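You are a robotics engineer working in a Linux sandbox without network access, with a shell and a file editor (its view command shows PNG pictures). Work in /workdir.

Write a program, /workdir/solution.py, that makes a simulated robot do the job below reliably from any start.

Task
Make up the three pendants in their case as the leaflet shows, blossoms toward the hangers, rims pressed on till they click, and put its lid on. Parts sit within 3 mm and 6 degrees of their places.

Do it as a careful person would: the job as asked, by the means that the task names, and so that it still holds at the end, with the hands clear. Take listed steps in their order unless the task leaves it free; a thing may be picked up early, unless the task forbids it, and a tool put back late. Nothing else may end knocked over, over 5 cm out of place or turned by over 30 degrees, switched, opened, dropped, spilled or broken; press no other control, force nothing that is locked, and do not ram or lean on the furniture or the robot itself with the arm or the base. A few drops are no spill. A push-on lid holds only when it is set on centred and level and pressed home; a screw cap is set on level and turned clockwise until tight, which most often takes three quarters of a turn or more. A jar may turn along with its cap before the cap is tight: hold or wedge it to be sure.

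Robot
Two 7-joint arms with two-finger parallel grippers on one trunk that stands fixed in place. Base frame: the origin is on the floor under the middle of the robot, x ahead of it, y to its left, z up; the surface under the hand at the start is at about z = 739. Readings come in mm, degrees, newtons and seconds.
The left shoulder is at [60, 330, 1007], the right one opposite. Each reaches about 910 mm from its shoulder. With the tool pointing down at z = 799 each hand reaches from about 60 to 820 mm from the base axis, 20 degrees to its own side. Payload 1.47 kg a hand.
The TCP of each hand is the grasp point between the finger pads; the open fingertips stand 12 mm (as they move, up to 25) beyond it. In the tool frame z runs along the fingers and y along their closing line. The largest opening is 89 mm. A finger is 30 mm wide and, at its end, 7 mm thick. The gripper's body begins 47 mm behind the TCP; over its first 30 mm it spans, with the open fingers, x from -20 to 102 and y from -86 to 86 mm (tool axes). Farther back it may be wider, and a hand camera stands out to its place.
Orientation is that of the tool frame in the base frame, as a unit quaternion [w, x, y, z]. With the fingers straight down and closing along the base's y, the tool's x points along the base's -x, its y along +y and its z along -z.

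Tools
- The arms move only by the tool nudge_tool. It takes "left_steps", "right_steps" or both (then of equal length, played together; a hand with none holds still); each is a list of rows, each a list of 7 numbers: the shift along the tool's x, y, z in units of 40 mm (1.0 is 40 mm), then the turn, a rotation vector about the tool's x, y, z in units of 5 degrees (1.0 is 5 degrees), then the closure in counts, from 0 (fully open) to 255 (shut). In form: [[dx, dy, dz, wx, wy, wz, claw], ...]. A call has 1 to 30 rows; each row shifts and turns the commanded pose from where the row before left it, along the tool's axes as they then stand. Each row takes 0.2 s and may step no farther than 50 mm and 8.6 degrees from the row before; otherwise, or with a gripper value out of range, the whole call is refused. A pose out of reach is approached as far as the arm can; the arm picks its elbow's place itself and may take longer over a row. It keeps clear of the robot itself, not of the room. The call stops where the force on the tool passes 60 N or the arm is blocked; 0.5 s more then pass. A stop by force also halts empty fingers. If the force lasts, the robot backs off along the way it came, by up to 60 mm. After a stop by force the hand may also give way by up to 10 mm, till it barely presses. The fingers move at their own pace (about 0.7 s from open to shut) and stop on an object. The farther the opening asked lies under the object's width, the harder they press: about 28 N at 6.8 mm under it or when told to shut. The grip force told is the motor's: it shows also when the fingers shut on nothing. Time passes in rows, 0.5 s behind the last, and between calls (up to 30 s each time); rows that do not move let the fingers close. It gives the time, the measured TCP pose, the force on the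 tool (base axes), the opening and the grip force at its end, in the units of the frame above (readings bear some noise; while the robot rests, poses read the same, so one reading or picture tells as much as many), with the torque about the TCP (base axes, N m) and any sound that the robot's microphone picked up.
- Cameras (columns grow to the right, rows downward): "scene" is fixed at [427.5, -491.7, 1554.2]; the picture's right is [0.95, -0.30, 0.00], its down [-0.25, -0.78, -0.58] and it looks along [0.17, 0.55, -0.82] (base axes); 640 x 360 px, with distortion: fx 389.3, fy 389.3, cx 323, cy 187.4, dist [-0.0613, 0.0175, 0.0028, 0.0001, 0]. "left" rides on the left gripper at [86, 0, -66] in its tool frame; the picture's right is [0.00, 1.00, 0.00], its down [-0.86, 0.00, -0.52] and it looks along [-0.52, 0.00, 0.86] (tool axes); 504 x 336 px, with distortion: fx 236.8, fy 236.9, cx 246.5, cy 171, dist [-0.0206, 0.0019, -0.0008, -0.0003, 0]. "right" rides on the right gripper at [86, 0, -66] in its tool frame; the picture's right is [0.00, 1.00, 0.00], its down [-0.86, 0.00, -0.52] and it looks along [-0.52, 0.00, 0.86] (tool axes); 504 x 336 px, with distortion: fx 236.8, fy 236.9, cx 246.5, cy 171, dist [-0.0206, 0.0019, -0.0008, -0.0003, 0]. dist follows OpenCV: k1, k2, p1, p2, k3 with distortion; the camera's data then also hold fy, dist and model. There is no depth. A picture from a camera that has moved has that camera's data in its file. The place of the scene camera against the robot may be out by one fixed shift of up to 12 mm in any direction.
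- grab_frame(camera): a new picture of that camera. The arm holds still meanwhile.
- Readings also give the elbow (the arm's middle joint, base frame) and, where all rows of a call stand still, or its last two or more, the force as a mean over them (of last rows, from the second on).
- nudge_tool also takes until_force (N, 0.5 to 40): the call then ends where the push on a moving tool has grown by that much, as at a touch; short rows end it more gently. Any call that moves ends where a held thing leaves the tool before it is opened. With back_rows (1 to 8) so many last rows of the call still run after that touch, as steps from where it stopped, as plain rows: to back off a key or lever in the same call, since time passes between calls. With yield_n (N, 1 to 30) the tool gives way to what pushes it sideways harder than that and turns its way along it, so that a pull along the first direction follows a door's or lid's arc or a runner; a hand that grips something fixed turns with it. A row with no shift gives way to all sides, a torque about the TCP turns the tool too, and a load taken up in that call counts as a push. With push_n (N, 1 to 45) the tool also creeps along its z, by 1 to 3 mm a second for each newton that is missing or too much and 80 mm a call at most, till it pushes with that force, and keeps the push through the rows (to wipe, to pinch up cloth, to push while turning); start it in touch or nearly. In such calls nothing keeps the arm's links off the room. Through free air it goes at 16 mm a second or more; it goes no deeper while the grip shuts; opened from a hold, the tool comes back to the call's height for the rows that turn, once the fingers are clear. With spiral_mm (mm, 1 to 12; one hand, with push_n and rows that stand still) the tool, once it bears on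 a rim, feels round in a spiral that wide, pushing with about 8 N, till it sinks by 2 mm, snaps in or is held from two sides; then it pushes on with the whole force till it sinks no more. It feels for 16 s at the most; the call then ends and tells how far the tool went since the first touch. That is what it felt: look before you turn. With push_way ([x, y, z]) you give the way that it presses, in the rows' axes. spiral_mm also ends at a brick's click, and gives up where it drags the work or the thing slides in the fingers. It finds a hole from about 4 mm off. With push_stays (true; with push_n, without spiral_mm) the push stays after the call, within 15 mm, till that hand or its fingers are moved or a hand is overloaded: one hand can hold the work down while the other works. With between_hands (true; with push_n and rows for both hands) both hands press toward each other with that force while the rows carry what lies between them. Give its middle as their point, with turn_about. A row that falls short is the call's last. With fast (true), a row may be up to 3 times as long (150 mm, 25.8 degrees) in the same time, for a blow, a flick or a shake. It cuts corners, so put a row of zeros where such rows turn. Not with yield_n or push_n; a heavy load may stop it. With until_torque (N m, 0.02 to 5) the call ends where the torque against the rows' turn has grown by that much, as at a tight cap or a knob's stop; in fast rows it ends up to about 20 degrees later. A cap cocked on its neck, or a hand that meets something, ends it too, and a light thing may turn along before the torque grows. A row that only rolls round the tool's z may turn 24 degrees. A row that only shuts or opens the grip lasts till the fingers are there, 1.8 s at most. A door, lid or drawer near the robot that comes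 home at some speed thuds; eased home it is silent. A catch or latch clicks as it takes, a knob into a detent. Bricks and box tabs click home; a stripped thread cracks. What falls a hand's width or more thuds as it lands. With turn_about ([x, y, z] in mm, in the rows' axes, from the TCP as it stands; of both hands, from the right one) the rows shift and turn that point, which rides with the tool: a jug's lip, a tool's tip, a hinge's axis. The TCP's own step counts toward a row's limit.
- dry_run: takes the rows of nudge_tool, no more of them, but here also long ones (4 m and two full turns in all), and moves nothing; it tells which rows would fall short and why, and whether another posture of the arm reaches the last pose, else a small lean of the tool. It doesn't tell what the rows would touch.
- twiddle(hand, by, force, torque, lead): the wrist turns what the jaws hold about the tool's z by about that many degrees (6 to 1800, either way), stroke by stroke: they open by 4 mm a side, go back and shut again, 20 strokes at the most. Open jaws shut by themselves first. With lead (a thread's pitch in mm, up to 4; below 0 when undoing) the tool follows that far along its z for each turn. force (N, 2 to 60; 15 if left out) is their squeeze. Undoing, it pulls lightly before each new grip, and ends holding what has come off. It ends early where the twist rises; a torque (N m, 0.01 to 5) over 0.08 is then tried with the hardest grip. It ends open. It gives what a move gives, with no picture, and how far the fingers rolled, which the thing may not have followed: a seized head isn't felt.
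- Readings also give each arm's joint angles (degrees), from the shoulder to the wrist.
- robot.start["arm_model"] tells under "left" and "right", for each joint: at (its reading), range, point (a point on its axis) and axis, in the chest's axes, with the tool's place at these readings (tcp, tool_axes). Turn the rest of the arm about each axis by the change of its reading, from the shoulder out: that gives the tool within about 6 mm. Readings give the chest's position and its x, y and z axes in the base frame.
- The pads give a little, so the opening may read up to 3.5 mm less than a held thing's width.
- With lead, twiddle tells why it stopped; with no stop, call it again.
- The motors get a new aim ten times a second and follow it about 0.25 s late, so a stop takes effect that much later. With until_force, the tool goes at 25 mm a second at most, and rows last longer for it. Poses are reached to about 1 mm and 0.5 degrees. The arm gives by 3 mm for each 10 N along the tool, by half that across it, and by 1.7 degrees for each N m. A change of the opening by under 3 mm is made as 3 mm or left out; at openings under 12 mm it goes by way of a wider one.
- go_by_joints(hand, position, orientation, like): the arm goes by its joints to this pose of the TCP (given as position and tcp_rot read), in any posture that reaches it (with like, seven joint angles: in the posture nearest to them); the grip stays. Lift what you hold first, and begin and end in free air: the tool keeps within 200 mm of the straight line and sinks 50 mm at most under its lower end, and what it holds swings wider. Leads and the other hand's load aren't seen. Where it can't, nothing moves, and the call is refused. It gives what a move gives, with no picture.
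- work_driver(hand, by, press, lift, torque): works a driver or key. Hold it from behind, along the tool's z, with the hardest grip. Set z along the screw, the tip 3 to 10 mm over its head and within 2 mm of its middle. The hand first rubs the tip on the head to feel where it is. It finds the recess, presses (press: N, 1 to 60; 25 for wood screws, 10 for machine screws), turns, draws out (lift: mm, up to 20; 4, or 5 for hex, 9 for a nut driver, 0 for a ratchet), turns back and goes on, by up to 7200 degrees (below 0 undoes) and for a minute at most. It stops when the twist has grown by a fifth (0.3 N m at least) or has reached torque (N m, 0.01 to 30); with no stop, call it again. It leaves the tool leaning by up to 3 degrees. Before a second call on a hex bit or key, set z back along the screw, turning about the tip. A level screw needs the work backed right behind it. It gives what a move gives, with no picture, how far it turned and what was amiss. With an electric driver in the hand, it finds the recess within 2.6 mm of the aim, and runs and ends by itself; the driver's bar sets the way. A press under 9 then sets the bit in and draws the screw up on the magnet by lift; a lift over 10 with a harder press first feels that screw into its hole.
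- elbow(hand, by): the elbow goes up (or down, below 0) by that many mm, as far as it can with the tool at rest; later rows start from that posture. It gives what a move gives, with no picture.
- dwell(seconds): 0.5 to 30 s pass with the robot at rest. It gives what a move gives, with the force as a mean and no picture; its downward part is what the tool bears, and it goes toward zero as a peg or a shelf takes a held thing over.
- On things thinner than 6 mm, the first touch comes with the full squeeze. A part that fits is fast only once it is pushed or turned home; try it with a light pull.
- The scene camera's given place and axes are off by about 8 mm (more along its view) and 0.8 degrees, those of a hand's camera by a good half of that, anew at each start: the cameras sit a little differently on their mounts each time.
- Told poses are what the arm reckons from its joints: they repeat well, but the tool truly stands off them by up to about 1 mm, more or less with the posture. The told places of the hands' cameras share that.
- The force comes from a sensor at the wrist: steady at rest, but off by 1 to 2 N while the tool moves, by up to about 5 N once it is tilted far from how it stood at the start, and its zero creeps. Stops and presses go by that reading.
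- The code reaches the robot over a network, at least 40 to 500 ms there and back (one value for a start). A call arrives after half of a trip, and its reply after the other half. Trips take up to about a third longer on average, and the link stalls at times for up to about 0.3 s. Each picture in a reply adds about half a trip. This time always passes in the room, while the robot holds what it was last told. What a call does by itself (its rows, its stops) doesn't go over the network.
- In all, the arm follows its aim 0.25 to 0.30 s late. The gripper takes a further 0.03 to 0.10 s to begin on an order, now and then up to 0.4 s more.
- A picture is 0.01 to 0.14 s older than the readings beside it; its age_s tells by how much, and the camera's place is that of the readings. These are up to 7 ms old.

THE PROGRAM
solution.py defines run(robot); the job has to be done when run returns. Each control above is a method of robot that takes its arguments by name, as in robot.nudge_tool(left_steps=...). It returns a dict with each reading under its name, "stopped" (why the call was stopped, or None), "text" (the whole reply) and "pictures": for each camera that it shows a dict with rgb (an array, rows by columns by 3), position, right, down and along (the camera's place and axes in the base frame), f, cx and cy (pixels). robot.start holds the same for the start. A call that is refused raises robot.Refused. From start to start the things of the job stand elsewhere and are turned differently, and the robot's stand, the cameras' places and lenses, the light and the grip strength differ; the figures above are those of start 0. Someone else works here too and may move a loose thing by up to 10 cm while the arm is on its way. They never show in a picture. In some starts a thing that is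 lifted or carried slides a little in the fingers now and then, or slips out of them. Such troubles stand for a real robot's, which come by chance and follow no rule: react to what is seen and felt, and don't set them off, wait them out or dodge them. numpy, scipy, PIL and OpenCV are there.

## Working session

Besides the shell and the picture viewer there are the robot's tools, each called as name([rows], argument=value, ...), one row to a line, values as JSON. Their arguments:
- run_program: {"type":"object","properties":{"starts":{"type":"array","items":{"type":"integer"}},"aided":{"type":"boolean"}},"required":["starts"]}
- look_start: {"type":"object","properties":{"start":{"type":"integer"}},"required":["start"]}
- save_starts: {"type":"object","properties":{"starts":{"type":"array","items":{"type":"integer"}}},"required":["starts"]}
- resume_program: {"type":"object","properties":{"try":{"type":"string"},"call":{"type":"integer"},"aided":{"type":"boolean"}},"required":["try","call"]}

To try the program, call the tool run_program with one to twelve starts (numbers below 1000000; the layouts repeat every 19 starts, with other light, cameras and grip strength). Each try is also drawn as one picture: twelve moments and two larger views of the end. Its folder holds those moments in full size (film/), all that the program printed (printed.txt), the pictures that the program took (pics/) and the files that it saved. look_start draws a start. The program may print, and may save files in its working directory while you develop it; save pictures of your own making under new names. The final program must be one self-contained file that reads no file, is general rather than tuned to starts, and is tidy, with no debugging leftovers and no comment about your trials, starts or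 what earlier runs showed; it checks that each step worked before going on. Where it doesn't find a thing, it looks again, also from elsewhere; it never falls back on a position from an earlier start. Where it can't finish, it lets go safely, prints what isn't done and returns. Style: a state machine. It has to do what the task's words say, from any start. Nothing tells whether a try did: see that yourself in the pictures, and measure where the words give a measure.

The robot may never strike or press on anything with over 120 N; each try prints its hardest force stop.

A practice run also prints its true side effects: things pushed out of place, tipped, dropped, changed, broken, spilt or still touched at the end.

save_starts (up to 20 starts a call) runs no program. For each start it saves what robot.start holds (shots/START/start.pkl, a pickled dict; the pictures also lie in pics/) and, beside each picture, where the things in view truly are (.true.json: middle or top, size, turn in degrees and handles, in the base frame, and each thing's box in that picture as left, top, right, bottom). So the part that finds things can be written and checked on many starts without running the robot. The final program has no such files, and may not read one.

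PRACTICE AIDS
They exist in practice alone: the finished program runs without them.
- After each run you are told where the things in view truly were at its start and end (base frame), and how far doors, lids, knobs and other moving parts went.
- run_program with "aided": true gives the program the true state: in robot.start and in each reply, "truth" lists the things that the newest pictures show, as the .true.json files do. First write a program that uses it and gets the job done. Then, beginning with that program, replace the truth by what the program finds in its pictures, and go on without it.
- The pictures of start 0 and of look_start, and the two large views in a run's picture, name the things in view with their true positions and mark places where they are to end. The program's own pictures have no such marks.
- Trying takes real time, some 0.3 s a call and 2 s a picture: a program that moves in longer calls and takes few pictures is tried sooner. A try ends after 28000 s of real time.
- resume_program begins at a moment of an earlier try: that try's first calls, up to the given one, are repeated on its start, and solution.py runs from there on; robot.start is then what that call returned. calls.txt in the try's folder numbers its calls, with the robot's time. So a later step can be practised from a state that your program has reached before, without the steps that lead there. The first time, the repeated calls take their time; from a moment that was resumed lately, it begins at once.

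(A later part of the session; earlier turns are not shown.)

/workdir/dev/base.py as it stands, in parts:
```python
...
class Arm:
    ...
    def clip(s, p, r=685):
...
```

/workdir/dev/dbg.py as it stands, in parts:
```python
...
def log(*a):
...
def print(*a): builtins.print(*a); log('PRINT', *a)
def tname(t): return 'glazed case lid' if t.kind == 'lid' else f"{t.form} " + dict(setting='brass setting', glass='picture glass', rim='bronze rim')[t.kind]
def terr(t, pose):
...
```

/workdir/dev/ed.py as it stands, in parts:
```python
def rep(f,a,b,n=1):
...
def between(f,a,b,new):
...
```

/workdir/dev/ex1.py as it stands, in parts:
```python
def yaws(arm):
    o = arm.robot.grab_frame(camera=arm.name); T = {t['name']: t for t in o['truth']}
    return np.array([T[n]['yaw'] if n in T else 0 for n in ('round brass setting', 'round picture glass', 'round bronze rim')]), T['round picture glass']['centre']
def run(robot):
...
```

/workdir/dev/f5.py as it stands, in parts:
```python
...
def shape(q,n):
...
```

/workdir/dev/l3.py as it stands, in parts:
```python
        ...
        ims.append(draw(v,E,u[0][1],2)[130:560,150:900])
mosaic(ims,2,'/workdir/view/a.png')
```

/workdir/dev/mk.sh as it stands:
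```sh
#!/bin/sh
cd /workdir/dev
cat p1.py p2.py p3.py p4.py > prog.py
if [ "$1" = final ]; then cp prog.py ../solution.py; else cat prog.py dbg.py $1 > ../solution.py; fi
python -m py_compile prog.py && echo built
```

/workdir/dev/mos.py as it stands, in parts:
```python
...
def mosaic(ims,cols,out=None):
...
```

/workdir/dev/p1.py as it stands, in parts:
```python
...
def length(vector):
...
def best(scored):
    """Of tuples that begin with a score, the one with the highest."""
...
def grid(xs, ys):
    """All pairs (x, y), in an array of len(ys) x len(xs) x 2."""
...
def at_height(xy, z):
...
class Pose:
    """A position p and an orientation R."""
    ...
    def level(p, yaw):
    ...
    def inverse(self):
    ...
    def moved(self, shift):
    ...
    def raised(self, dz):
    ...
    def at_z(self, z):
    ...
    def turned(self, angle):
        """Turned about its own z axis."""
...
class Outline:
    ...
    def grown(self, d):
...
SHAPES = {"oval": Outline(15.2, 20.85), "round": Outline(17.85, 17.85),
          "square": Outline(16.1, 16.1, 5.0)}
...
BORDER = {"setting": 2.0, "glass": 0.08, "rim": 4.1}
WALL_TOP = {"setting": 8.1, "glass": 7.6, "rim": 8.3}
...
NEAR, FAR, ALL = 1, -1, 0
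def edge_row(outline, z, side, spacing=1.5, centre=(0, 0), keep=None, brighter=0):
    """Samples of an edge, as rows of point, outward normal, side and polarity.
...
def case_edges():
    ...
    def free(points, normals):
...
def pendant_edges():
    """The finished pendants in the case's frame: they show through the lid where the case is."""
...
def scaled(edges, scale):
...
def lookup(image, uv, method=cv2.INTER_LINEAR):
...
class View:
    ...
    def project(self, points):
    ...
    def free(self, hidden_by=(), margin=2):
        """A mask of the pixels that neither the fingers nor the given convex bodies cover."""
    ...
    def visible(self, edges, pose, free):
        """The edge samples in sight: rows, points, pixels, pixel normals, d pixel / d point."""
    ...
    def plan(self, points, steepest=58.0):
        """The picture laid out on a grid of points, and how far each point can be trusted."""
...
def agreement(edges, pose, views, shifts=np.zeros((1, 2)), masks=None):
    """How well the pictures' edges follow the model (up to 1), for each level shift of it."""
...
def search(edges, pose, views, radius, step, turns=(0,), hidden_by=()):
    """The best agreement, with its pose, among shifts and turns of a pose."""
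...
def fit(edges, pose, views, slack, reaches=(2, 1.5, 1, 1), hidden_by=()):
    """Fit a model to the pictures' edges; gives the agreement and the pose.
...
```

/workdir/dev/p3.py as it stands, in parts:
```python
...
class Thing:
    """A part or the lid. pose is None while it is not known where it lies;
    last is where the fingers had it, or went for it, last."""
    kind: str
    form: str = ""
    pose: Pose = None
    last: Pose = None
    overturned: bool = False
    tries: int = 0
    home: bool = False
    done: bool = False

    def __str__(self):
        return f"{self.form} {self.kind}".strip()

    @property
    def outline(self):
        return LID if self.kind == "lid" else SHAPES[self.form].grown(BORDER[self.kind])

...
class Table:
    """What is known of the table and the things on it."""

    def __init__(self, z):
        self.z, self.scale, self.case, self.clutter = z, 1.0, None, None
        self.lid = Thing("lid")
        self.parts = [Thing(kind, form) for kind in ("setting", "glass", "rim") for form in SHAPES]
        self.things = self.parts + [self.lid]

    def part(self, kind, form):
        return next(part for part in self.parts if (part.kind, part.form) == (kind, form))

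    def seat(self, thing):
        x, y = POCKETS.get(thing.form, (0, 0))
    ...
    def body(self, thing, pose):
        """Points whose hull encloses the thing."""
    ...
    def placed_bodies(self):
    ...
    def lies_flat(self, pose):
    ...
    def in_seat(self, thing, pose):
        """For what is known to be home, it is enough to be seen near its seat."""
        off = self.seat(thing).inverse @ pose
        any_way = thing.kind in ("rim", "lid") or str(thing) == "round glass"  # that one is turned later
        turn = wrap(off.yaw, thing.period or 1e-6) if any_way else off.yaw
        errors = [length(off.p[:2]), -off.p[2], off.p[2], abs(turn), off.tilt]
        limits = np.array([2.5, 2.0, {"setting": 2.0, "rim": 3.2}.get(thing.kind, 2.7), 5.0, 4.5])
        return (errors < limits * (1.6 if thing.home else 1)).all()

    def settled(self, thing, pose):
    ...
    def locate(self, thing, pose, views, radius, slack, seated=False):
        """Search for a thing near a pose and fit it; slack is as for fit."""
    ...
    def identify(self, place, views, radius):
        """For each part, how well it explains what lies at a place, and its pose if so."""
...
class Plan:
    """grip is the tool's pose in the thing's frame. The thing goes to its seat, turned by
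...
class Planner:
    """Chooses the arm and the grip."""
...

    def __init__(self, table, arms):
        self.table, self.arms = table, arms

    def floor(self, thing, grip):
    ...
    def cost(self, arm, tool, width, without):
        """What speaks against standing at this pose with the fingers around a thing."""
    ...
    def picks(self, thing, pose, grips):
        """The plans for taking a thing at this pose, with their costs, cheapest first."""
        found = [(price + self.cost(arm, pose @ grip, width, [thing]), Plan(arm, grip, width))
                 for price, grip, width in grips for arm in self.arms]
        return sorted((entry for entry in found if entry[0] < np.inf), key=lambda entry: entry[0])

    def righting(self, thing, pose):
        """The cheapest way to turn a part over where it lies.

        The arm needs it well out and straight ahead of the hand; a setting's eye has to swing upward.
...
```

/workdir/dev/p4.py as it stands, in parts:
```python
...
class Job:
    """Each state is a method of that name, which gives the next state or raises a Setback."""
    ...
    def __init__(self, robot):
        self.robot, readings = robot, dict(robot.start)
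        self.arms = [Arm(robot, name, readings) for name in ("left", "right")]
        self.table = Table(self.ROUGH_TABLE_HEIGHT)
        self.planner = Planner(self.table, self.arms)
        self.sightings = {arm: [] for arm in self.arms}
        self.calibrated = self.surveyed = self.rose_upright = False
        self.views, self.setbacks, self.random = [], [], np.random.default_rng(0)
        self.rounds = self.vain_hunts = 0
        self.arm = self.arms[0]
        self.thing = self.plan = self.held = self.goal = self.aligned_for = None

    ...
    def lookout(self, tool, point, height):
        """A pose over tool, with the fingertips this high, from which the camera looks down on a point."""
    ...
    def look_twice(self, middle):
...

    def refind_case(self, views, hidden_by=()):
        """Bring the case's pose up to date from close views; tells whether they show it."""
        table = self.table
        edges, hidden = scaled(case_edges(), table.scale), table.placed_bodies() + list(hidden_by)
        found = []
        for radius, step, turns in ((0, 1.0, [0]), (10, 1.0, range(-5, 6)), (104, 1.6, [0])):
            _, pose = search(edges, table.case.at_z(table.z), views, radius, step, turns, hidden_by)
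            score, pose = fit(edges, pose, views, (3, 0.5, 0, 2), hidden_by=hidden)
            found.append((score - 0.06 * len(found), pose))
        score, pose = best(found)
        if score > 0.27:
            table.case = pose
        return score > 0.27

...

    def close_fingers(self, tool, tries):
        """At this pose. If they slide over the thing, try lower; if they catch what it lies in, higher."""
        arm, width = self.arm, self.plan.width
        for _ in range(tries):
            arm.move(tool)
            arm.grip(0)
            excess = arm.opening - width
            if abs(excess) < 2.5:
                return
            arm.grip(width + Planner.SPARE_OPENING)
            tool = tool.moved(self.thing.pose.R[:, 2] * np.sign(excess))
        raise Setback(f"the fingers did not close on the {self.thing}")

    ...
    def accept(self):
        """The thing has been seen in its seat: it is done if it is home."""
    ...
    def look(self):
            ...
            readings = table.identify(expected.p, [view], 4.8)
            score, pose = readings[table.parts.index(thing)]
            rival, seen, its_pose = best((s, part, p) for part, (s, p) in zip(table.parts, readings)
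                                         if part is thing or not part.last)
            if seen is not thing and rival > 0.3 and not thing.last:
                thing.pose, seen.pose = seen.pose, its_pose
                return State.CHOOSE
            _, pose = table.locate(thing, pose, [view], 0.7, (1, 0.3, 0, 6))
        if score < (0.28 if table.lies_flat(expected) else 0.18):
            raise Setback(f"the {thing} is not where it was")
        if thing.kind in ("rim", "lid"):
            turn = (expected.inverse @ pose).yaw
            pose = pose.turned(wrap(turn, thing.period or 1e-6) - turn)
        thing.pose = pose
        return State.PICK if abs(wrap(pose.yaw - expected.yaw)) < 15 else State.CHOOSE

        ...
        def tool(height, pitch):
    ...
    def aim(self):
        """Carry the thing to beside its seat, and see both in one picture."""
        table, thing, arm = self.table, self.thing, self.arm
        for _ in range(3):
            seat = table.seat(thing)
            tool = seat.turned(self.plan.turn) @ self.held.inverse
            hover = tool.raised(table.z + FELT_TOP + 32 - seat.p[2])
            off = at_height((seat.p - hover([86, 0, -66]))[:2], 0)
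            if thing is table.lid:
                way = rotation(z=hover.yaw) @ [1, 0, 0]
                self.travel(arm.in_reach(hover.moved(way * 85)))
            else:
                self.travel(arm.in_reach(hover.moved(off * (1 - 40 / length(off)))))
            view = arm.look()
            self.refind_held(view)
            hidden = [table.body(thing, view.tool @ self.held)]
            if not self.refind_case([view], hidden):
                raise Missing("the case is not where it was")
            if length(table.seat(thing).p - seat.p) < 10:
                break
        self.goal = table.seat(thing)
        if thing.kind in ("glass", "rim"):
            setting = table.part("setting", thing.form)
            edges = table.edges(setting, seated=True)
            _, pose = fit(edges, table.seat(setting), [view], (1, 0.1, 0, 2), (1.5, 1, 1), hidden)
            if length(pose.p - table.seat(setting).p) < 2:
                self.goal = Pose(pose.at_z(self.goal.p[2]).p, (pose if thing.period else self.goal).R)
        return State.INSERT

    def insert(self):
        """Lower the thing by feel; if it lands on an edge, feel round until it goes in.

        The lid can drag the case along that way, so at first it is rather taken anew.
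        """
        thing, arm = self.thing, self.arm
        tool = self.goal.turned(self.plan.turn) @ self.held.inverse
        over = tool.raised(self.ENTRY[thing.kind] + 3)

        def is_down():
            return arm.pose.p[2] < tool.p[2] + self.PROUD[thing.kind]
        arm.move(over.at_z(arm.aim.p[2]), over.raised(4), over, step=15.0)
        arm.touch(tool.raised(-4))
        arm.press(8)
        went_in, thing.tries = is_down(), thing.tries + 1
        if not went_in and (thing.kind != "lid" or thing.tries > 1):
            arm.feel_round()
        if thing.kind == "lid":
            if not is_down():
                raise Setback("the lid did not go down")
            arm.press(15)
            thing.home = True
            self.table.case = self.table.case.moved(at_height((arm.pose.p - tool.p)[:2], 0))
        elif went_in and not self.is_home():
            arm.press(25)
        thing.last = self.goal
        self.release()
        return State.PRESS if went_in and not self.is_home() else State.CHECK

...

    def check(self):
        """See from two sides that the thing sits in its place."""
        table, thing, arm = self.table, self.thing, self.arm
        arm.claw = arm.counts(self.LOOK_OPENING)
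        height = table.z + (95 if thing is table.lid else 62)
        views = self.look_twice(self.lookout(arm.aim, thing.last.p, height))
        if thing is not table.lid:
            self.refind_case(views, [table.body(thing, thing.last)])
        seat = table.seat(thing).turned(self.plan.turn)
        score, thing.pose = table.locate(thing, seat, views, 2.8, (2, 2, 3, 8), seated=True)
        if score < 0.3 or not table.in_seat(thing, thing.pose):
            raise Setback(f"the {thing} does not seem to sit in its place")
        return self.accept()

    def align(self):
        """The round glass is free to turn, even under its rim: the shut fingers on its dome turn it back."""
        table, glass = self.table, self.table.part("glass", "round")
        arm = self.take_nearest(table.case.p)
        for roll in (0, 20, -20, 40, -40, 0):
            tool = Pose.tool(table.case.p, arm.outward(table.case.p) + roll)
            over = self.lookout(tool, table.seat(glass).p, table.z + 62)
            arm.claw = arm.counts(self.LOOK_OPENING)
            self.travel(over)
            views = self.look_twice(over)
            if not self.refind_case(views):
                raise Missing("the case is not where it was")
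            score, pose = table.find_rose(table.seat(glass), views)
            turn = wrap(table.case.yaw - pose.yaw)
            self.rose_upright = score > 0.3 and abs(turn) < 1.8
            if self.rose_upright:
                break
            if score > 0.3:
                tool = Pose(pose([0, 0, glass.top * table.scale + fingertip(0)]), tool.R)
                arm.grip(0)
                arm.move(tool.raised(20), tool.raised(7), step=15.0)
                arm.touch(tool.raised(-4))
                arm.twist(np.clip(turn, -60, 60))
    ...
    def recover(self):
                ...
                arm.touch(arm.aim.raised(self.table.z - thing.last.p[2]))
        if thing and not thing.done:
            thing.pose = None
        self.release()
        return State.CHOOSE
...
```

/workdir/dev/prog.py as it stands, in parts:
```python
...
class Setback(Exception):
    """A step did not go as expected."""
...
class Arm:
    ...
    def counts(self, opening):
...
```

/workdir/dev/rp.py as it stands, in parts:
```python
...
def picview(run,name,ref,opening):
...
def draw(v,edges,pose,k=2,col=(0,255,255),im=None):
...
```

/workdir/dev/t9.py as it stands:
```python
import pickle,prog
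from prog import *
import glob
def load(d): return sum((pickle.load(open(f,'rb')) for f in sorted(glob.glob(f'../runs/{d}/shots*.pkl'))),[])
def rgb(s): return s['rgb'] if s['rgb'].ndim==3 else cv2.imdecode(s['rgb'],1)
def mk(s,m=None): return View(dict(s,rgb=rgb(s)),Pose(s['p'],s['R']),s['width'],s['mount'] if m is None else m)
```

```bash
cd /workdir/dev; cat > t1.py <<'E'
from ed import rep, between
# --- table
rep('p3.py','''    tries: int = 0
''','''    tries: int = 0
    setbacks: int = 0
''')
rep('p3.py','''    """What is known of the table and the things on it."""
''','''    """What is known of the table and the things on it."""
    # How far a seated thing may be seen off its seat: sideways, below, above, turned, tilted.
    LEEWAY = {"setting": (2.5, 2.0, 2.0, 5.0, 4.5), "glass": (2.5, 2.0, 2.7, 5.0, 4.5),
              "rim": (2.5, 2.0, 3.2, 5.0, 4.5), "lid": (3.0, 2.0, 2.4, 3.0, 2.5)}
''')
rep('p3.py','''        """For what is known to be home, it is enough to be seen near its seat."""''','''        """For a rim that has clicked, it is enough to be seen near its seat."""''')
rep('p3.py','''        limits = np.array([2.5, 2.0, {"setting": 2.0, "rim": 3.2}.get(thing.kind, 2.7), 5.0, 4.5])
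        return (errors < limits * (1.6 if thing.home else 1)).all()
''','''        clicked = thing.kind == "rim" and thing.home
        return (errors < np.array(self.LEEWAY[thing.kind]) * (1.6 if clicked else 1)).all()
''')
# --- planner
rep('p3.py','''    def __init__(self, table, arms):
        self.table, self.arms = table, arms
''','''    def __init__(self, table, arms, random):
        self.table, self.arms, self.random = table, arms, random
''')
rep('p3.py','''        """The plans for taking a thing at this pose, with their costs, cheapest first."""
        found = [(price + self.cost(arm, pose @ grip, width, [thing]), Plan(arm, grip, width))
                 for price, grip, width in grips for arm in self.arms]
''','''        """The plans for taking a thing at this pose, with their costs, cheapest first.

        After repeated setbacks the costs are blurred, so that other grips get their turn.
        """
        spread = np.clip(3 * (thing.setbacks - 1), 0, 9)
        found = [(price + self.cost(arm, pose @ grip, width, [thing]) + self.random.uniform(0, spread),
                  Plan(arm, grip, width)) for price, grip, width in grips for arm in self.arms]
''')
# --- job
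rep('p4.py','''        self.table = Table(self.ROUGH_TABLE_HEIGHT)
        self.planner = Planner(self.table, self.arms)
''','''        self.table, self.random = Table(self.ROUGH_TABLE_HEIGHT), np.random.default_rng(0)
        self.planner = Planner(self.table, self.arms, self.random)
''')
rep('p4.py','''        self.views, self.setbacks, self.random = [], [], np.random.default_rng(0)
''','''        self.views, self.setbacks = [], []
''')
between('p4.py','''    def refind_case(self''','''    def close_fingers(''','''    def refind_case(self, views, hidden_by=(), covered=False):
        """Bring the case's pose up to date from close views; tells whether they show it.

        If the lid may have it covered, it is found by the pendants in it.
        """
        table, found = self.table, []
        edges = scaled(pendant_edges() if covered else case_edges(), table.scale)
        hidden = list(hidden_by) + ([] if covered else table.placed_bodies())
        for radius, step, turns in ((0, 1.0, [0]), (10, 1.0, range(-5, 6)), (104, 1.6, [0])):
            _, pose = search(edges, table.case.at_z(table.z), views, radius, step, turns, hidden_by)
            score, pose = fit(edges, pose, views, (3, 0 if covered else 0.5, 0, 2), hidden_by=hidden)
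            found.append((score - 0.06 * len(found), score, pose))
        rating, score, pose = best(found)
        seen = (score if covered else rating) > 0.27
        if seen:
            table.case = pose
        return seen

    def refind_held(self, view):
        """Measure how the thing sits in the fingers; tells whether it shows there plainly.

        It slides down them more readily than sideways.
        """
        thing, table, expected, found = self.thing, self.table, view.tool @ self.held, []
        radius = 6.3 if thing is table.lid else 1.4
        for slid in np.arange(0, 8, 1.5):
            score, pose = table.locate(thing, expected.raised(-slid), [view], radius, (1, 0.3, 0.5, 6))
            aside = length((pose.p - expected.p)[:2]) / radius
            found.append((score - 0.015 * slid - 0.08 * aside ** 2, score, pose))
        _, score, pose = best(found)
        if score > 0.2:
            self.held = view.tool.inverse @ pose
        return score > 0.2

''')
rep('p4.py','''        if score < (0.28 if table.lies_flat(expected) else 0.18):''','''        if score < 0.18:''')
rep('p4.py','''            self.refind_held(view)
            hidden =''','''            if not self.refind_held(view):
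                raise Setback(f"the {thing} does not sit right in the fingers")
            hidden =''')
rep('p4.py','''            self.table.case = self.table.case.moved(at_height((arm.pose.p - tool.p)[:2], 0))
''','')
between('p4.py','''    def check(self):''','''    def align(self):''','''    def check(self):
        """See from two sides that the thing sits in its place in the case, which is measured anew."""
        table, thing, arm = self.table, self.thing, self.arm
        is_lid, arm.claw = thing is table.lid, arm.counts(self.LOOK_OPENING)
        height, radius, least = (95, 14, 0.48) if is_lid else (62, 2.8, 0.3)
        views = self.look_twice(self.lookout(arm.aim, thing.last.p, table.z + height))
        case_seen = self.refind_case(views, [] if is_lid else [table.body(thing, thing.last)], is_lid)
        seat = table.seat(thing).turned(self.plan.turn)
        score, thing.pose = table.locate(thing, seat, views, radius, (2, 2, 3, 8), seated=True)
        if not case_seen or score < least or not table.in_seat(thing, thing.pose):
            raise Setback(f"the {thing} does not seem to sit in its place")
        return self.accept()

''')
rep('p4.py','''            self.refind_case(views)
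        score, pose, overturned''','''            self.refind_case(views, covered=thing is table.lid)
        score, pose, overturned''')
E
cat ed.py; python3 t1.py; ./mk.sh; grep -n "def check" -A16 p4.py; grep -c "def close_fingers" p4.py; grep -c "def align" p4.py
python3 - <<'E'
import glob,re,collections
D=collections.defaultdict(list)
for f in sorted(glob.glob('/workdir/runs/02[3479]_start*/log.txt')):
    n=f.split('/')[3]; cur=[]
    for l in open(f):
        if l.startswith('=='):
            if cur: D[st].append((max(cur[:3]),n[:3]+n[9:],name))
            w=l.split(); st=w[1]; name=' '.join(w[2:]); cur=[]
        m=re.match(r'\s+fit refind_case ([-\d.]+)',l)
        if m: cur.append(float(m.group(1)))
for k,v in D.items(): v.sort(); print(k,len(v),v[len(v)//2][0],v[:5])
E
```

```text
def rep(f,a,b,n=1):
    s=open(f).read(); assert s.count(a)==n,(f,s.count(a),a[:80]); open(f,'w').write(s.replace(a,b))
def between(f,a,b,new):
    s=open(f).read(); assert s.count(a)==1,(f,s.count(a),a); i=s.index(a); j=s.index(b,i+1) if b else len(s); open(f,'w').write(s[:i]+new+s[j:])
built
426:    def check(self):
427-        """See from two sides that the thing sits in its place in the case, which is measured anew."""
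428-        table, thing, arm = self.table, self.thing, self.arm
429-        is_lid, arm.claw = thing is table.lid, arm.counts(self.LOOK_OPENING)
430-        height, radius, least = (95, 14, 0.48) if is_lid else (62, 2.8, 0.3)
431-        views = self.look_twice(self.lookout(arm.aim, thing.last.p, table.z + height))
432-        case_seen = self.refind_case(views, [] if is_lid else [table.body(thing, thing.last)], is_lid)
433-        seat = table.seat(thing).turned(self.plan.turn)
434-        score, thing.pose = table.locate(thing, seat, views, radius, (2, 2, 3, 8), seated=True)
435-        if not case_seen or score < least or not table.in_seat(thing, thing.pose):
436-            raise Setback(f"the {thing} does not seem to sit in its place")
437-        return self.accept()
438-
439-    def align(self):
440-        """The round glass is free to turn, even under its rim: the shut fingers on its dome turn it back."""
441-        table, glass = self.table, self.table.part("glass", "round")
442-        arm = self.take_nearest(table.case.p)
1
1
calibrate 22 0.65 [(0.55, '02359', 'None'), (0.61, '02466', 'None'), (0.61, '02470', 'None'), (0.61, '029203', 'None'), (0.62, '02360', 'None')]
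aim 221 0.63 [(0.47, '02472', 'lid'), (0.49, '02359', 'lid'), (0.49, '02470', 'square glass'), (0.51, '02359', 'round glass'), (0.51, '02470', 'square setting')]
check 196 0.63 [(0.54, '02360', 'square glass'), (0.54, '02470', 'square glass'), (0.55, '029203', 'oval rim'), (0.55, '029203', 'square rim'), (0.56, '02359', 'round glass')]
align 59 0.6 [(0.54, '029203', 'lid'), (0.56, '029204', 'round rim'), (0.57, '029204', 'round rim'), (0.57, '029204', 'round rim'), (0.57, '029204', 'round rim')]
hunt 16 0.7 [(0.6, '02360', 'lid'), (0.61, '029203', 'square glass'), (0.63, '02786', 'oval setting'), (0.64, '029203', 'square setting'), (0.65, '02786', 'oval setting')]
survey 2 0.7 [(0.62, '02786', 'oval setting'), (0.7, '02472', 'lid')]
```

```bash
cd /workdir/dev; cat > t1.py <<'E'
from ed import rep
rep('p4.py','''        if thing and not thing.done:
            thing.pose = None
''','''        if thing and not thing.done:
            thing.pose, thing.setbacks = None, thing.setbacks + 1
''')
E
python3 t1.py; ./mk.sh; cat > l7.py <<'E'
from rp import *
import time,collections
def job(s):
    j=Job.__new__(Job); j.table=T=Table(s['z']); T.scale=s['scale']; j.thing=T.lid
    for p in T.parts: p.done=True
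    return j
L=pickle.load(open('lids.pkl','rb'))
err=[];t0=time.process_time()
for k,(s,p,R) in enumerate(L):
    if s['tag'] not in('pick','aim'): continue
    v=mk(s); j=job(s); P=Pose(p,R); j.held=v.tool.inverse@P@Pose([0.7,(5,-5,0)[k%3],(0,2)[k%2]])
    ok=j.refind_held(v); d=P.inverse@v.tool@j.held; err.append([*d.p,d.yaw,d.tilt,ok])
    if abs(d.p).max()>0.8: print(s['id'],s['tag'],d.p.round(1))
print(len(err),np.abs(err).max(0).round(2),np.abs(err).mean(0).round(2),(time.process_time()-t0)/len(err))
ref=[s for s in load('029_start203') if s['hand']=='right'][-1]
V=[picview('028_start203',n+'_right',ref,66) for n in('441','443')]
for c in ([609,23],[597,22],[603,22]):
    j=job(ref); T=j.table; T.case=Pose.level([*c,ref['z']],-85.5); t0=time.process_time()
    ok=j.refind_case(V,[],True); sc,p=T.locate(T.lid,T.seat(T.lid),V,14,(2,2,3,8),True); d=T.seat(T.lid).inverse@p
    print(ok,T.case.p.round(1),round(sc,2),d.p.round(1),round(d.tilt,1),T.in_seat(T.lid,p),time.process_time()-t0)
G=collections.defaultdict(list)
for s,p,R in L:
    if s['tag']=='check': G[s['id'][0]].append(s)
o=[]
for n,ss in G.items():
    s=ss[-1]; V=[mk(x) for x in ss[-2:]]; j=job(s); T=j.table; T.case=Pose(*s['case'])
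    ok=j.refind_case(V,[],True); sc,p=T.locate(T.lid,T.seat(T.lid),V,14,(2,2,3,8),True); d=T.seat(T.lid).inverse@p
    o.append([ok,T.in_seat(T.lid,p),sc,length(d.p[:2]),d.p[2],d.yaw,d.tilt])
print(np.min(o,0).round(2),np.max(o,0).round(2))
E
python3 l7.py
```

```text
built
85 [0.39 0.52 0.66 0.37 0.47 1.  ] [0.06 0.06 0.06 0.04 0.08 1.  ] 0.40740950562352946
True [609.4  24.3 733.4] 0.53 [ -1.  -11.4   0.5] 2.8 False 3.0830338459999993
True [608.1  24.1 733.4] 0.53 [ -1.2 -10.1   0.7] 2.9 False 2.464080647000003
True [609.4  24.3 733.4] 0.53 [ -1.  -11.4   0.5] 2.8 False 2.7318985100000006
[ 1.    1.    0.55  0.07  0.04 -0.29  0.06] [1.   1.   0.71 2.05 1.08 0.69 1.02]
```

```bash
cd /workdir/dev; cat > er.py <<'E'
import glob,re,collections,sys,numpy as np
D=collections.defaultdict(list)
for f in sorted(glob.glob('/workdir/runs/*_start*/log.txt')):
    n=f.split('/')[3]
    if int(n[:3])<int(sys.argv[1]): continue
    for l in open(f):
        if l.startswith('=='): st=l.split()[1]
        if l.startswith('    shot'): sh=l.split()[1]
        m=re.match(r'\s+ERR (look|held) (lid|\w+ \w+) .*?\(\[(.*?)\], ([-\d.]+), ([-\d.]+)',l)
        if m: D[(st,m.group(2))].append((round(float(np.hypot(*eval(m.group(3)))),1),n[:3]+'_'+n[9:],sh))
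for k in sorted(D):
    if k[0]!='pick': v=sorted(D[k])[::-1]; print(k,len(v),' '.join('%s:%s:%s'%x for x in v[:4]))
E
python3 er.py 14
```

```text
('aim', 'lid') 41 2.0:015_11:212 1.1:027_77:90 1.1:024_68:96 1.1:015_2:222
('aim', 'oval glass') 42 1.5:027_86:96 1.5:027_81:69 1.4:027_77:50 1.3:024_68:49
('aim', 'oval rim') 39 3.2:027_84:73 1.6:018_48:88 1.4:027_75:70 1.4:024_70:64
('aim', 'oval setting') 43 1.7:029_204:34 1.5:018_48:35 1.5:014_17:34 1.4:024_72:34
('aim', 'round glass') 42 1.8:014_17:141 1.5:014_17:85 1.4:023_64:85 1.2:018_48:62
('aim', 'round rim') 37 1.6:018_52:85 1.5:024_69:69 1.3:024_66:70 1.1:027_75:77
('aim', 'round setting') 44 2.3:014_11:46 1.9:014_17:51 1.8:027_77:39 1.8:024_66:39
('aim', 'square glass') 39 1.8:027_84:68 1.8:014_17:112 1.6:027_77:66 1.5:018_52:76
('aim', 'square rim') 39 1.8:014_17:177 1.5:027_86:106 1.3:018_46:101 1.2:027_77:83
('aim', 'square setting') 43 1.5:029_204:44 1.5:024_72:44 1.4:015_16:73 1.2:024_69:44
('look', 'lid') 50 1.9:024_68:89 1.7:024_68:94 1.7:015_2:220 1.5:027_86:131
('look', 'oval glass') 61 1.4:024_68:47 1.4:014_17:151 1.2:015_6:114 1.1:027_77:48
('look', 'oval rim') 52 161.4:017_9:51 3.1:027_84:71 2.1:018_46:89 1.9:024_68:62
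('look', 'oval setting') 68 56.5:015_16:39 1.9:018_48:32 1.8:014_17:39 1.5:027_86:79
('look', 'round glass') 73 1.7:014_17:105 1.6:027_90:52 1.5:014_17:139 1.2:024_70:52
('look', 'round rim') 68 1.5:016_9:33 1.4:024_68:77 1.1:029_204:152 1.1:027_77:76
('look', 'round setting') 66 135.2:017_7:49 121.5:017_9:45 70.1:017_7:48 1.9:027_75:37
('look', 'square glass') 62 77.8:017_9:57 64.1:017_7:60 2.6:027_84:66 1.5:018_48:81
('look', 'square rim') 50 3.5:029_204:80 1.8:015_2:189 1.6:016_7:49 1.5:015_16:156
('look', 'square setting') 77 2.1:017_7:32 2.1:016_9:62 2.0:027_77:42 2.0:016_7:55
```

```bash
cd /workdir/dev; cat > l8.py <<'E'
from rp import *
from mos import mosaic
A={s['id']:s for s in pickle.load(open('all.pkl','rb'))}
ims=[]
for i in [('029_start204',80),('027_start84',71),('027_start84',66),('027_start84',73)]:
    s=A[i]; v=mk(s); T=Table(s['z']); T.scale=s['scale']; k=[str(t) for t in T.things].index(s['thing']); t=T.things[k]
    q=[x for x in s['truth'] if x['name'].startswith(t.form) and x['name'].endswith(t.kind)][0]
    p0=Pose(*s['poses'][k]) if s['tag']=='look' else v.tool@Pose(*s['held'])
    if s['tag']=='look': sc,p=T.identify(p0.p,[v],4.8)[k]
    else: sc,p=0,p0
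    print(i,q,p0.p.round(1),p.p.round(1),sc,v.tool.p,s['age_s'],s['mount'].round(1))
    im=draw(v,T.edges(t),p,5); u=(v.project(p.p)*5).astype(int); ims.append(im[max(u[1]-250,0):u[1]+290,u[0]-300:u[0]+300])
mosaic(ims,2,'/workdir/view/a.png')
E
python3 l8.py; sed -n 690,706p ../runs/029_start204/log.txt | cut -c1-200
```

```text
('029_start204', 80) {'name': 'square bronze rim', 'centre': [422.0, 180.0, 743.0], 'size': [42.0, 42.0, 10.0], 'yaw': 176.0, 'tilt': 0, 'foot_top_z': [738.0, 748.0]} [421.6 180.2 738.1] [418.6 180.9 738.1] 0.5668240997478019 [386.9 182.  811.8] 0.107 [  3.8   2.1 -10.1   0.2  -0.2  -0.2]
('027_start84', 71) {'name': 'oval bronze rim', 'centre': [534.0, 14.0, 746.0], 'size': [37.0, 49.0, 9.0], 'yaw': 70.0, 'tilt': 0, 'foot_top_z': [741.0, 750.0]} [533.3  14.3 741.4] [532.   14.6 741.3] 0.5113482941767474 [500.4  27.  815.8] 0.091 [ 4.6 -0.9 -1.9 -0.  -0.2  0.2]
('027_start84', 66) {'name': 'square picture glass', 'centre': [506.0, 201.0, 747.0], 'size': [32.0, 32.0, 11.0], 'yaw': 164.0, 'tilt': 0, 'foot_top_z': [741.0, 752.0]} [505.1 200.4 741.3] [503.4 201.3 741.4] 0.60703603676755 [473.9 211.1 815.4] 0.094 [-2.8 -1.  -2.8 -0.4  0.6 -0.1]
('027_start84', 73) {'name': 'oval bronze rim', 'centre': [596.0, -27.0, 802.0], 'size': [37.0, 49.0, 9.0], 'yaw': 109.0, 'tilt': 1, 'foot_top_z': [797.0, 807.0]} [592.9 -27.7 794.1] [592.9 -27.7 794.1] 0 [591.7 -28.4 824.8] 0.105 [ 4.6 -0.9 -1.9 -0.  -0.2  0.2]
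    plan square rim left roll 18 grip 90 tilt 0 h 3.2 cost 0.2 turn 180 spot None 
== look square rim
    281 480.7 nu r 6  [628.3, -321.3, 927.7] F [-0.2, -0.2, -0.1]  w 66.6 q [-17, 22, 21, 96, -9, 63, 7]  
    282 482.8 go r 0  [329.7, -470.0, 977.6] F [0.0, -0.3, -0.4]  w 66.6 q [-27, -34, 0, 146, 0, 68, 0]  
    283 485.8 nu l 12  [386.9, 182.0, 811.8] F [-0.2, 0.0, -0.2]  w 66.6 q [-4, -5, 29, 151, 5, 33, 16]  
    shot 80
    ident [422.0, 180.0, 738.0] so27 sr26 ss38 go10 gr10 gs15 ro36 rr34 rs56
    fit look 0.47 [418.63, 180.85, 738.14] yaw 85.5 tilt 0.0 moved [-0.69, -0.0, 0.01] -0.0
    ERR look square rim ([-3.4, 0.9], 0.1, -0.5, 'tilt', 0.0, 0)
== pick square rim
    285 487.9 nu l 6  [418.4, 181.2, 773.3] F [-0.1, -0.3, -0.2]  w 50.6 q [-5, 8, 26, 146, -8, 27, 24]  
    286 491.5 nu l 17 {'until_force': 4.0} [418.7, 180.5, 760.4] F [-0.3, -0.4, -0.1] ('T', [0.08, -0.09, 0.0]) w 50.6 q [-4, 11, 25, 146, -11, 25, 26] stopped in row 15 (left hand): the force on the 
    287 492.7 nu l 3  [418.9, 180.8, 764.4] F [-0.1, -0.2, -0.4]  w 50.6 q [-4, 10, 25, 146, -10, 25, 25]  
    288 494.1 nu l 2  [418.9, 180.7, 764.4] F [-0.3, -0.3, -0.1]  w 0.0 q [-4, 10, 25, 146, -10, 25, 25]  
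    289 495.6 nu l 2  [418.9, 180.7, 764.3] F [-0.3, -0.4, -0.3]  w 51.2 q [-4, 10, 25, 146, -10, 25, 25]  
PRINT pick: the fingers did not close on the square rim
== recover square rim
```

View /workdir/view/a.png

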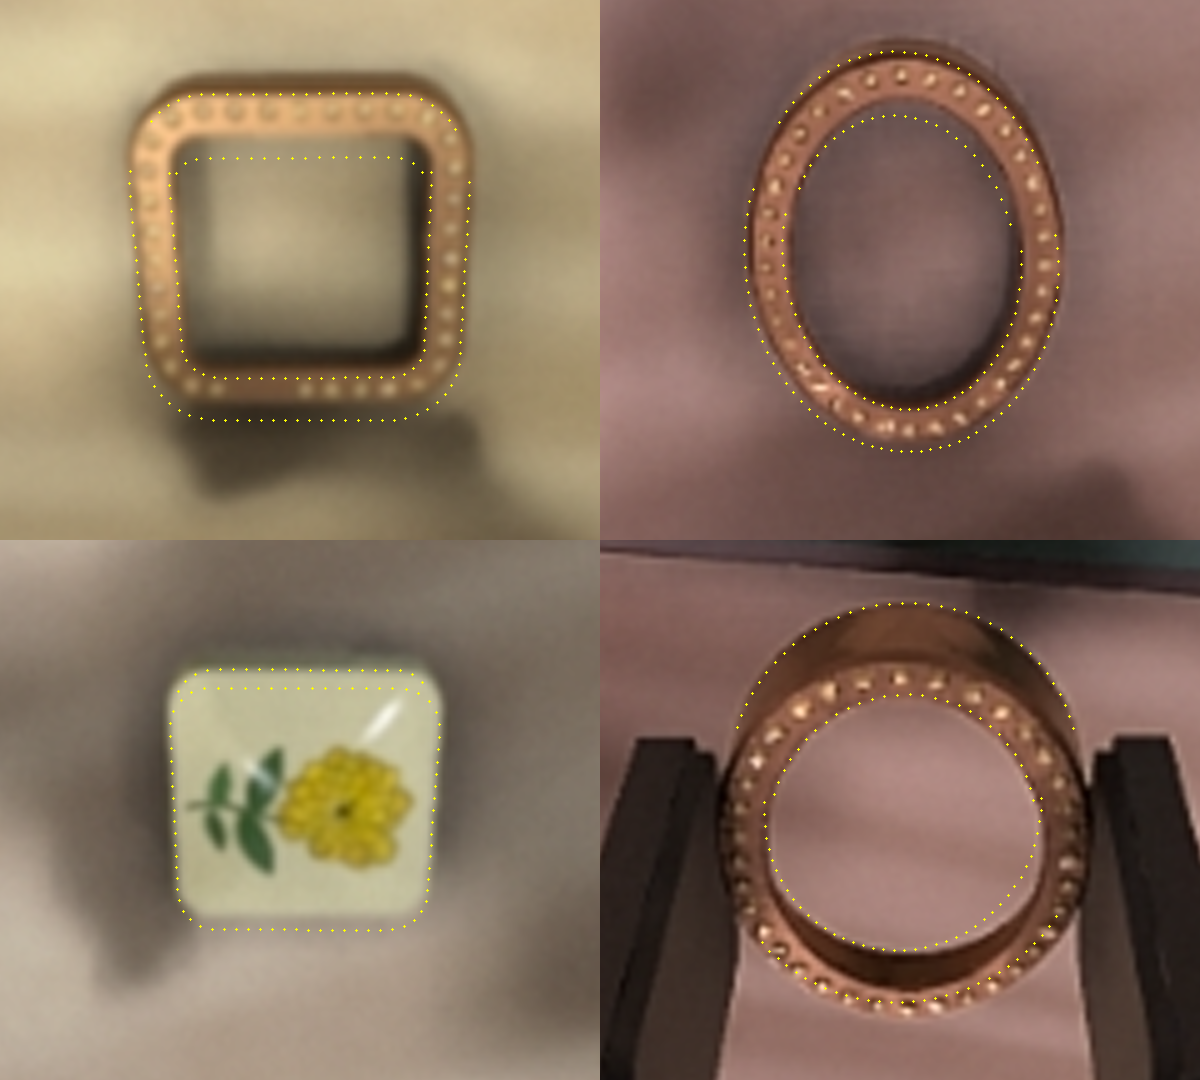

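```bash
cd /workdir/dev; cat > m1.py <<'E'
from rp import *
import collections
def tname(t): return f"{t.form} " + dict(setting='brass setting', glass='picture glass', rim='bronze rim')[t.kind]
D=[];cnt=collections.Counter()
for s in pickle.load(open('all.pkl','rb')):
    if s['thing'] in('lid','None') or s['id'][0][:3] in('016','017') : continue
    form,kind=s['thing'].split(); t=Thing(kind,form)
    q=[x for x in s['truth'] if x['name']==tname(t)]
    if not q or q[0]['tilt']>2: continue
    q=q[0]; key=(s['id'][0],s['thing'],s['tag']); cnt[key]+=1
    if cnt[key]>2: continue
    v=mk(s); z=s['z'] if s['tag']=='look' else q['centre'][2]-q['size'][2]/2
    if s['tag']=='look' and abs(q['foot_top_z'][0]-s['z'])>2: continue
    p0=Pose.level([*q['centre'][:2],z],q['yaw'])@Pose([0,-6.2*s['scale']*(kind=='setting'),0])
    E=scaled(t.edges(s['tag']=='check'),s['scale'])
    _,p=search(E,p0,[v],0.7,0.35); sc,p=fit(E,p,[v],(0.7,0.3,0.3,1),(1,1,1))
    if sc>0.12: D.append((s,p.p,p.R,p0.p))
pickle.dump(D,open('parts.pkl','wb')); print(len(D), np.percentile([length((d[1]-d[3])[:2]) for d in D],[50,90,99,100]))
E
python3 m1.py; cat > m2.py <<'E'
from rp import *
import collections
D=pickle.load(open('parts.pkl','rb'))
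acc=collections.defaultdict(list)
ds=np.arange(-6.5,1.3,0.4)
for s,p,R,_ in D[::2]:
    form,kind=s['thing'].split(); v=mk(s); P=Pose(p,R); free=v.free(); outer=SHAPES[form].grown(BORDER[kind]); top=WALL_TOP[kind]
    tag={'pick':'held','aim':'held'}.get(s['tag'],s['tag'])
    for nm,z,side in (('topN',top,NEAR),('topF',top,FAR),('footN',0.1,NEAR)):
        row=[]
        for d in ds:
            e,pts,uv,ac,sl=v.visible(scaled(edge_row(outer.grown(d),z,side,3.0),s['scale']),P,free)
            if len(uv)<3: row.append(np.nan); continue
            f=lookup(v.edges,uv[None])[0]; x,y=ac.T; row.append((f[:,0]*(x*x-y*y)+f[:,1]*2*x*y).mean())
        acc[(kind,tag,nm)].append(row)
print(' '*24,' '.join('%4.1f'%d for d in ds))
for k in sorted(acc): print('%-24s'%' '.join(k),' '.join('%4d'%(100*x) for x in np.nanmean(acc[k],0)))
E
python3 m2.py
```

```text
1779 [0.62458772 1.14204517 1.65802461 2.06631282]
                         -6.5 -6.1 -5.7 -5.3 -4.9 -4.5 -4.1 -3.7 -3.3 -2.9 -2.5 -2.1 -1.7 -1.3 -0.9 -0.5 -0.1  0.3  0.7  1.1
glass check footN           8    9   11   14   19   25   27   26   31   43   55   55   53   57   66   67   63   63   61   54
glass check topF           22   22   22   22   20   19   18   18   18   18   22   30   35   33   31   41   59   64   55   45
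glass check topN            9    9    9    9    8    7    6    7   10   14   22   34   42   31   25   44   76   77   57   58
glass held footN           25   32   36   34   30   27   27   28   28   29   34   38   36   28   30   50   68   60   36   24
glass held topF            19   19   19   18   19   19   18   18   19   22   26   26   25   27   38   53   61   56   43   31
glass held topN             9   10   10    9    8    9    9    9    8   11   16   22   26   24   22   33   55   61   43   25
glass look footN           11   10   11   11   14   18   23   27   29   31   38   48   55   54   50   47   45   40   38   37
glass look topF            22   22   22   19   18   18   18   18   17   19   24   30   29   24   30   53   77   78   55   34
glass look topN             7    8   10   11   11   10   10   11   11   14   22   34   40   31   27   46   76   77   49   30
rim check footN            39   28   18   10    4    4    9   19   31   39   40   38   34   30   29   36   48   49   36   25
rim check topF             34   54   69   68   59   55   46   30   15    2   -8  -12   -5    9   30   46   47   36   29   31
rim check topN             19   26   50   69   59   47   39   23   12    2   -5   -5    5   25   50   62   50   36   32   33
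rim held footN             23   23   21   18   15   14   14   15   15   17   20   26   27   22   26   45   63   52   29   20
rim held topF              28   27   35   46   48   42   37   30   22   11    3   -2   -5   -2   10   25   33   31   25   21
rim held topN              24   27   46   60   47   26   19   12    0  -13  -15   -3   15   27   28   30   39   40   27   18
rim look footN             50   42   33   23   13    5    2    7   17   33   46   51   46   39   41   61   79   65   36   21
rim look topF              37   43   52   60   57   42   25   13    2   -7  -11   -5    9   24   34   43   48   44   31   21
rim look topN              28   31   43   61   69   58   34   19    5   -3   -5    0   13   37   62   64   47   40   48   55
setting check footN        13   19   27   33   36   34   31   33   41   49   50   45   42   41   41   43   45   43   34   25
setting check topF         17   20   21   22   25   31   42   51   55   53   50   54   65   74   63   47   46   48   47   44
setting check topN          0    0    0    2    5    9   15   24   35   41   40   34   28   30   46   67   66   48   37   37
setting held footN         38   38   38   36   33   29   24   24   24   24   26   29   29   24   24   39   56   53   33   22
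setting held topF          29   32   31   28   25   24   24   25   26   27   32   43   55   63   63   58   50   42   38   39
setting held topN           0    0    0    1    2    4    7   11   16   21   23   26   32   41   49   56   56   51   45   34
setting look footN          9   13   18   24   30   34   35   33   32   38   48   54   56   52   49   52   50   39   23   13
setting look topF           9   11   14   15   15   18   24   34   44   50   53   55   58   63   59   51   46   39   32   25
setting look topN           2    2    3    5    8   13   19   25   32   33   32   30   32   38   52   65   62   50   43   46
```

```bash
cd /workdir/dev; cat > m3.py <<'E'
from rp import *
import collections,sys
D=pickle.load(open('parts.pkl','rb'))
def extra(kind,shape,var):
    outer,top=shape.grown(BORDER[kind]),WALL_TOP[kind]
    r=[]
    if kind=='rim':
        if 'a' in var: r.append(edge_row(outer.grown(-0.5),top-0.15,NEAR))
        if 'b' in var: r.append(edge_row(outer.grown(-5.23),top+0.15,FAR))
    if kind=='setting':
        if 'a' in var: r.append(edge_row(outer.grown(-0.15),top+0.3,NEAR))
    if kind=='glass':
        if 'a' in var: r.append(edge_row(outer,top,ALL,brighter=-1))
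        if 'b' in var: r.append(edge_row(outer,top,FAR,brighter=-1))
    return r
line=np.arange(-4.8,4.9,0.6); sh=grid(line,line).reshape(-1,2)
acc=collections.defaultdict(list)
for s,p,R,_ in D:
    form,kind=s['thing'].split(); v=mk(s); P=Pose(p,R); free=[v.free()]; t=Thing(kind,form)
    tag={'pick':'held','aim':'held'}.get(s['tag'],s['tag'])
    if tag=='check': continue
    for var in ('','a','b','ab'):
        E=scaled(np.vstack([t.edges(marks=tag!='look')]+extra(kind,SHAPES[form],var)),s['scale'])
        a=agreement(E,P,[v],sh,free); T=a[length(sh)<0.9].max()
        acc[(kind,tag,var)].append((T,T-a[length(sh)>1.7].max()))
for k in sorted(acc):
    a=np.array(acc[k]); print('%-18s'%' '.join(k),len(a),'true',np.percentile(a[:,0],[0,5,50]).round(2),'margin',np.sort(a[:,1])[:6].round(2),np.percentile(a[:,1],[10,50]).round(2))
E
python3 m3.py
```

```text
glass held         250 true [0.33 0.39 0.5 ] margin [-0.25 -0.24  0.    0.02  0.02  0.02] [0.04 0.19]
glass held a       250 true [0.32 0.39 0.5 ] margin [-0.26 -0.24 -0.    0.    0.01  0.01] [0.04 0.18]
glass held ab      250 true [0.31 0.38 0.5 ] margin [-0.24 -0.23 -0.    0.    0.    0.01] [0.03 0.18]
glass held b       250 true [0.31 0.39 0.5 ] margin [-0.24 -0.22 -0.    0.    0.02  0.02] [0.03 0.19]
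glass look         138 true [0.52 0.56 0.64] margin [0.04 0.09 0.09 0.1  0.1  0.1 ] [0.12 0.19]
glass look a       138 true [0.55 0.6  0.69] margin [0.1  0.1  0.1  0.12 0.12 0.14] [0.17 0.24]
glass look ab      138 true [0.53 0.61 0.69] margin [0.1  0.1  0.11 0.12 0.13 0.14] [0.17 0.24]
glass look b       138 true [0.52 0.58 0.66] margin [0.07 0.1  0.1  0.12 0.12 0.12] [0.14 0.22]
rim held           235 true [0.15 0.28 0.42] margin [-0.03 -0.01  0.01  0.01  0.01  0.01] [0.05 0.13]
rim held a         235 true [0.16 0.26 0.39] margin [0.02 0.02 0.02 0.03 0.03 0.03] [0.06 0.12]
rim held ab        235 true [0.2  0.29 0.4 ] margin [0.01 0.01 0.04 0.04 0.04 0.04] [0.07 0.12]
rim held b         235 true [0.19 0.3  0.43] margin [0.01 0.01 0.02 0.03 0.04 0.04] [0.06 0.13]
rim look           126 true [0.29 0.4  0.47] margin [-0.02  0.    0.02  0.02  0.02  0.03] [0.05 0.11]
rim look a         126 true [0.29 0.4  0.48] margin [0.03 0.06 0.08 0.08 0.08 0.09] [0.1  0.15]
rim look ab        126 true [0.31 0.41 0.48] margin [0.07 0.07 0.08 0.09 0.1  0.1 ] [0.11 0.15]
rim look b         126 true [0.32 0.39 0.48] margin [0.02 0.02 0.04 0.06 0.06 0.07] [0.09 0.14]
setting held       268 true [0.31 0.37 0.43] margin [-0.    0.01  0.01  0.01  0.02  0.02] [0.06 0.11]
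setting held a     268 true [0.33 0.37 0.43] margin [-0.01  0.01  0.01  0.02  0.02  0.02] [0.06 0.11]
setting held ab    268 true [0.33 0.37 0.43] margin [-0.01  0.01  0.01  0.02  0.02  0.02] [0.06 0.11]
setting held b     268 true [0.31 0.37 0.43] margin [-0.    0.01  0.01  0.01  0.02  0.02] [0.06 0.11]
setting look       152 true [0.37 0.4  0.5 ] margin [-0.    0.    0.01  0.01  0.01  0.02] [0.03 0.06]
setting look a     152 true [0.37 0.4  0.5 ] margin [-0.    0.01  0.02  0.02  0.02  0.02] [0.04 0.07]
setting look ab    152 true [0.37 0.4  0.5 ] margin [-0.    0.01  0.02  0.02  0.02  0.02] [0.04 0.07]
setting look b     152 true [0.37 0.4  0.5 ] margin [-0.    0.    0.01  0.01  0.01  0.02] [0.03 0.06]
```

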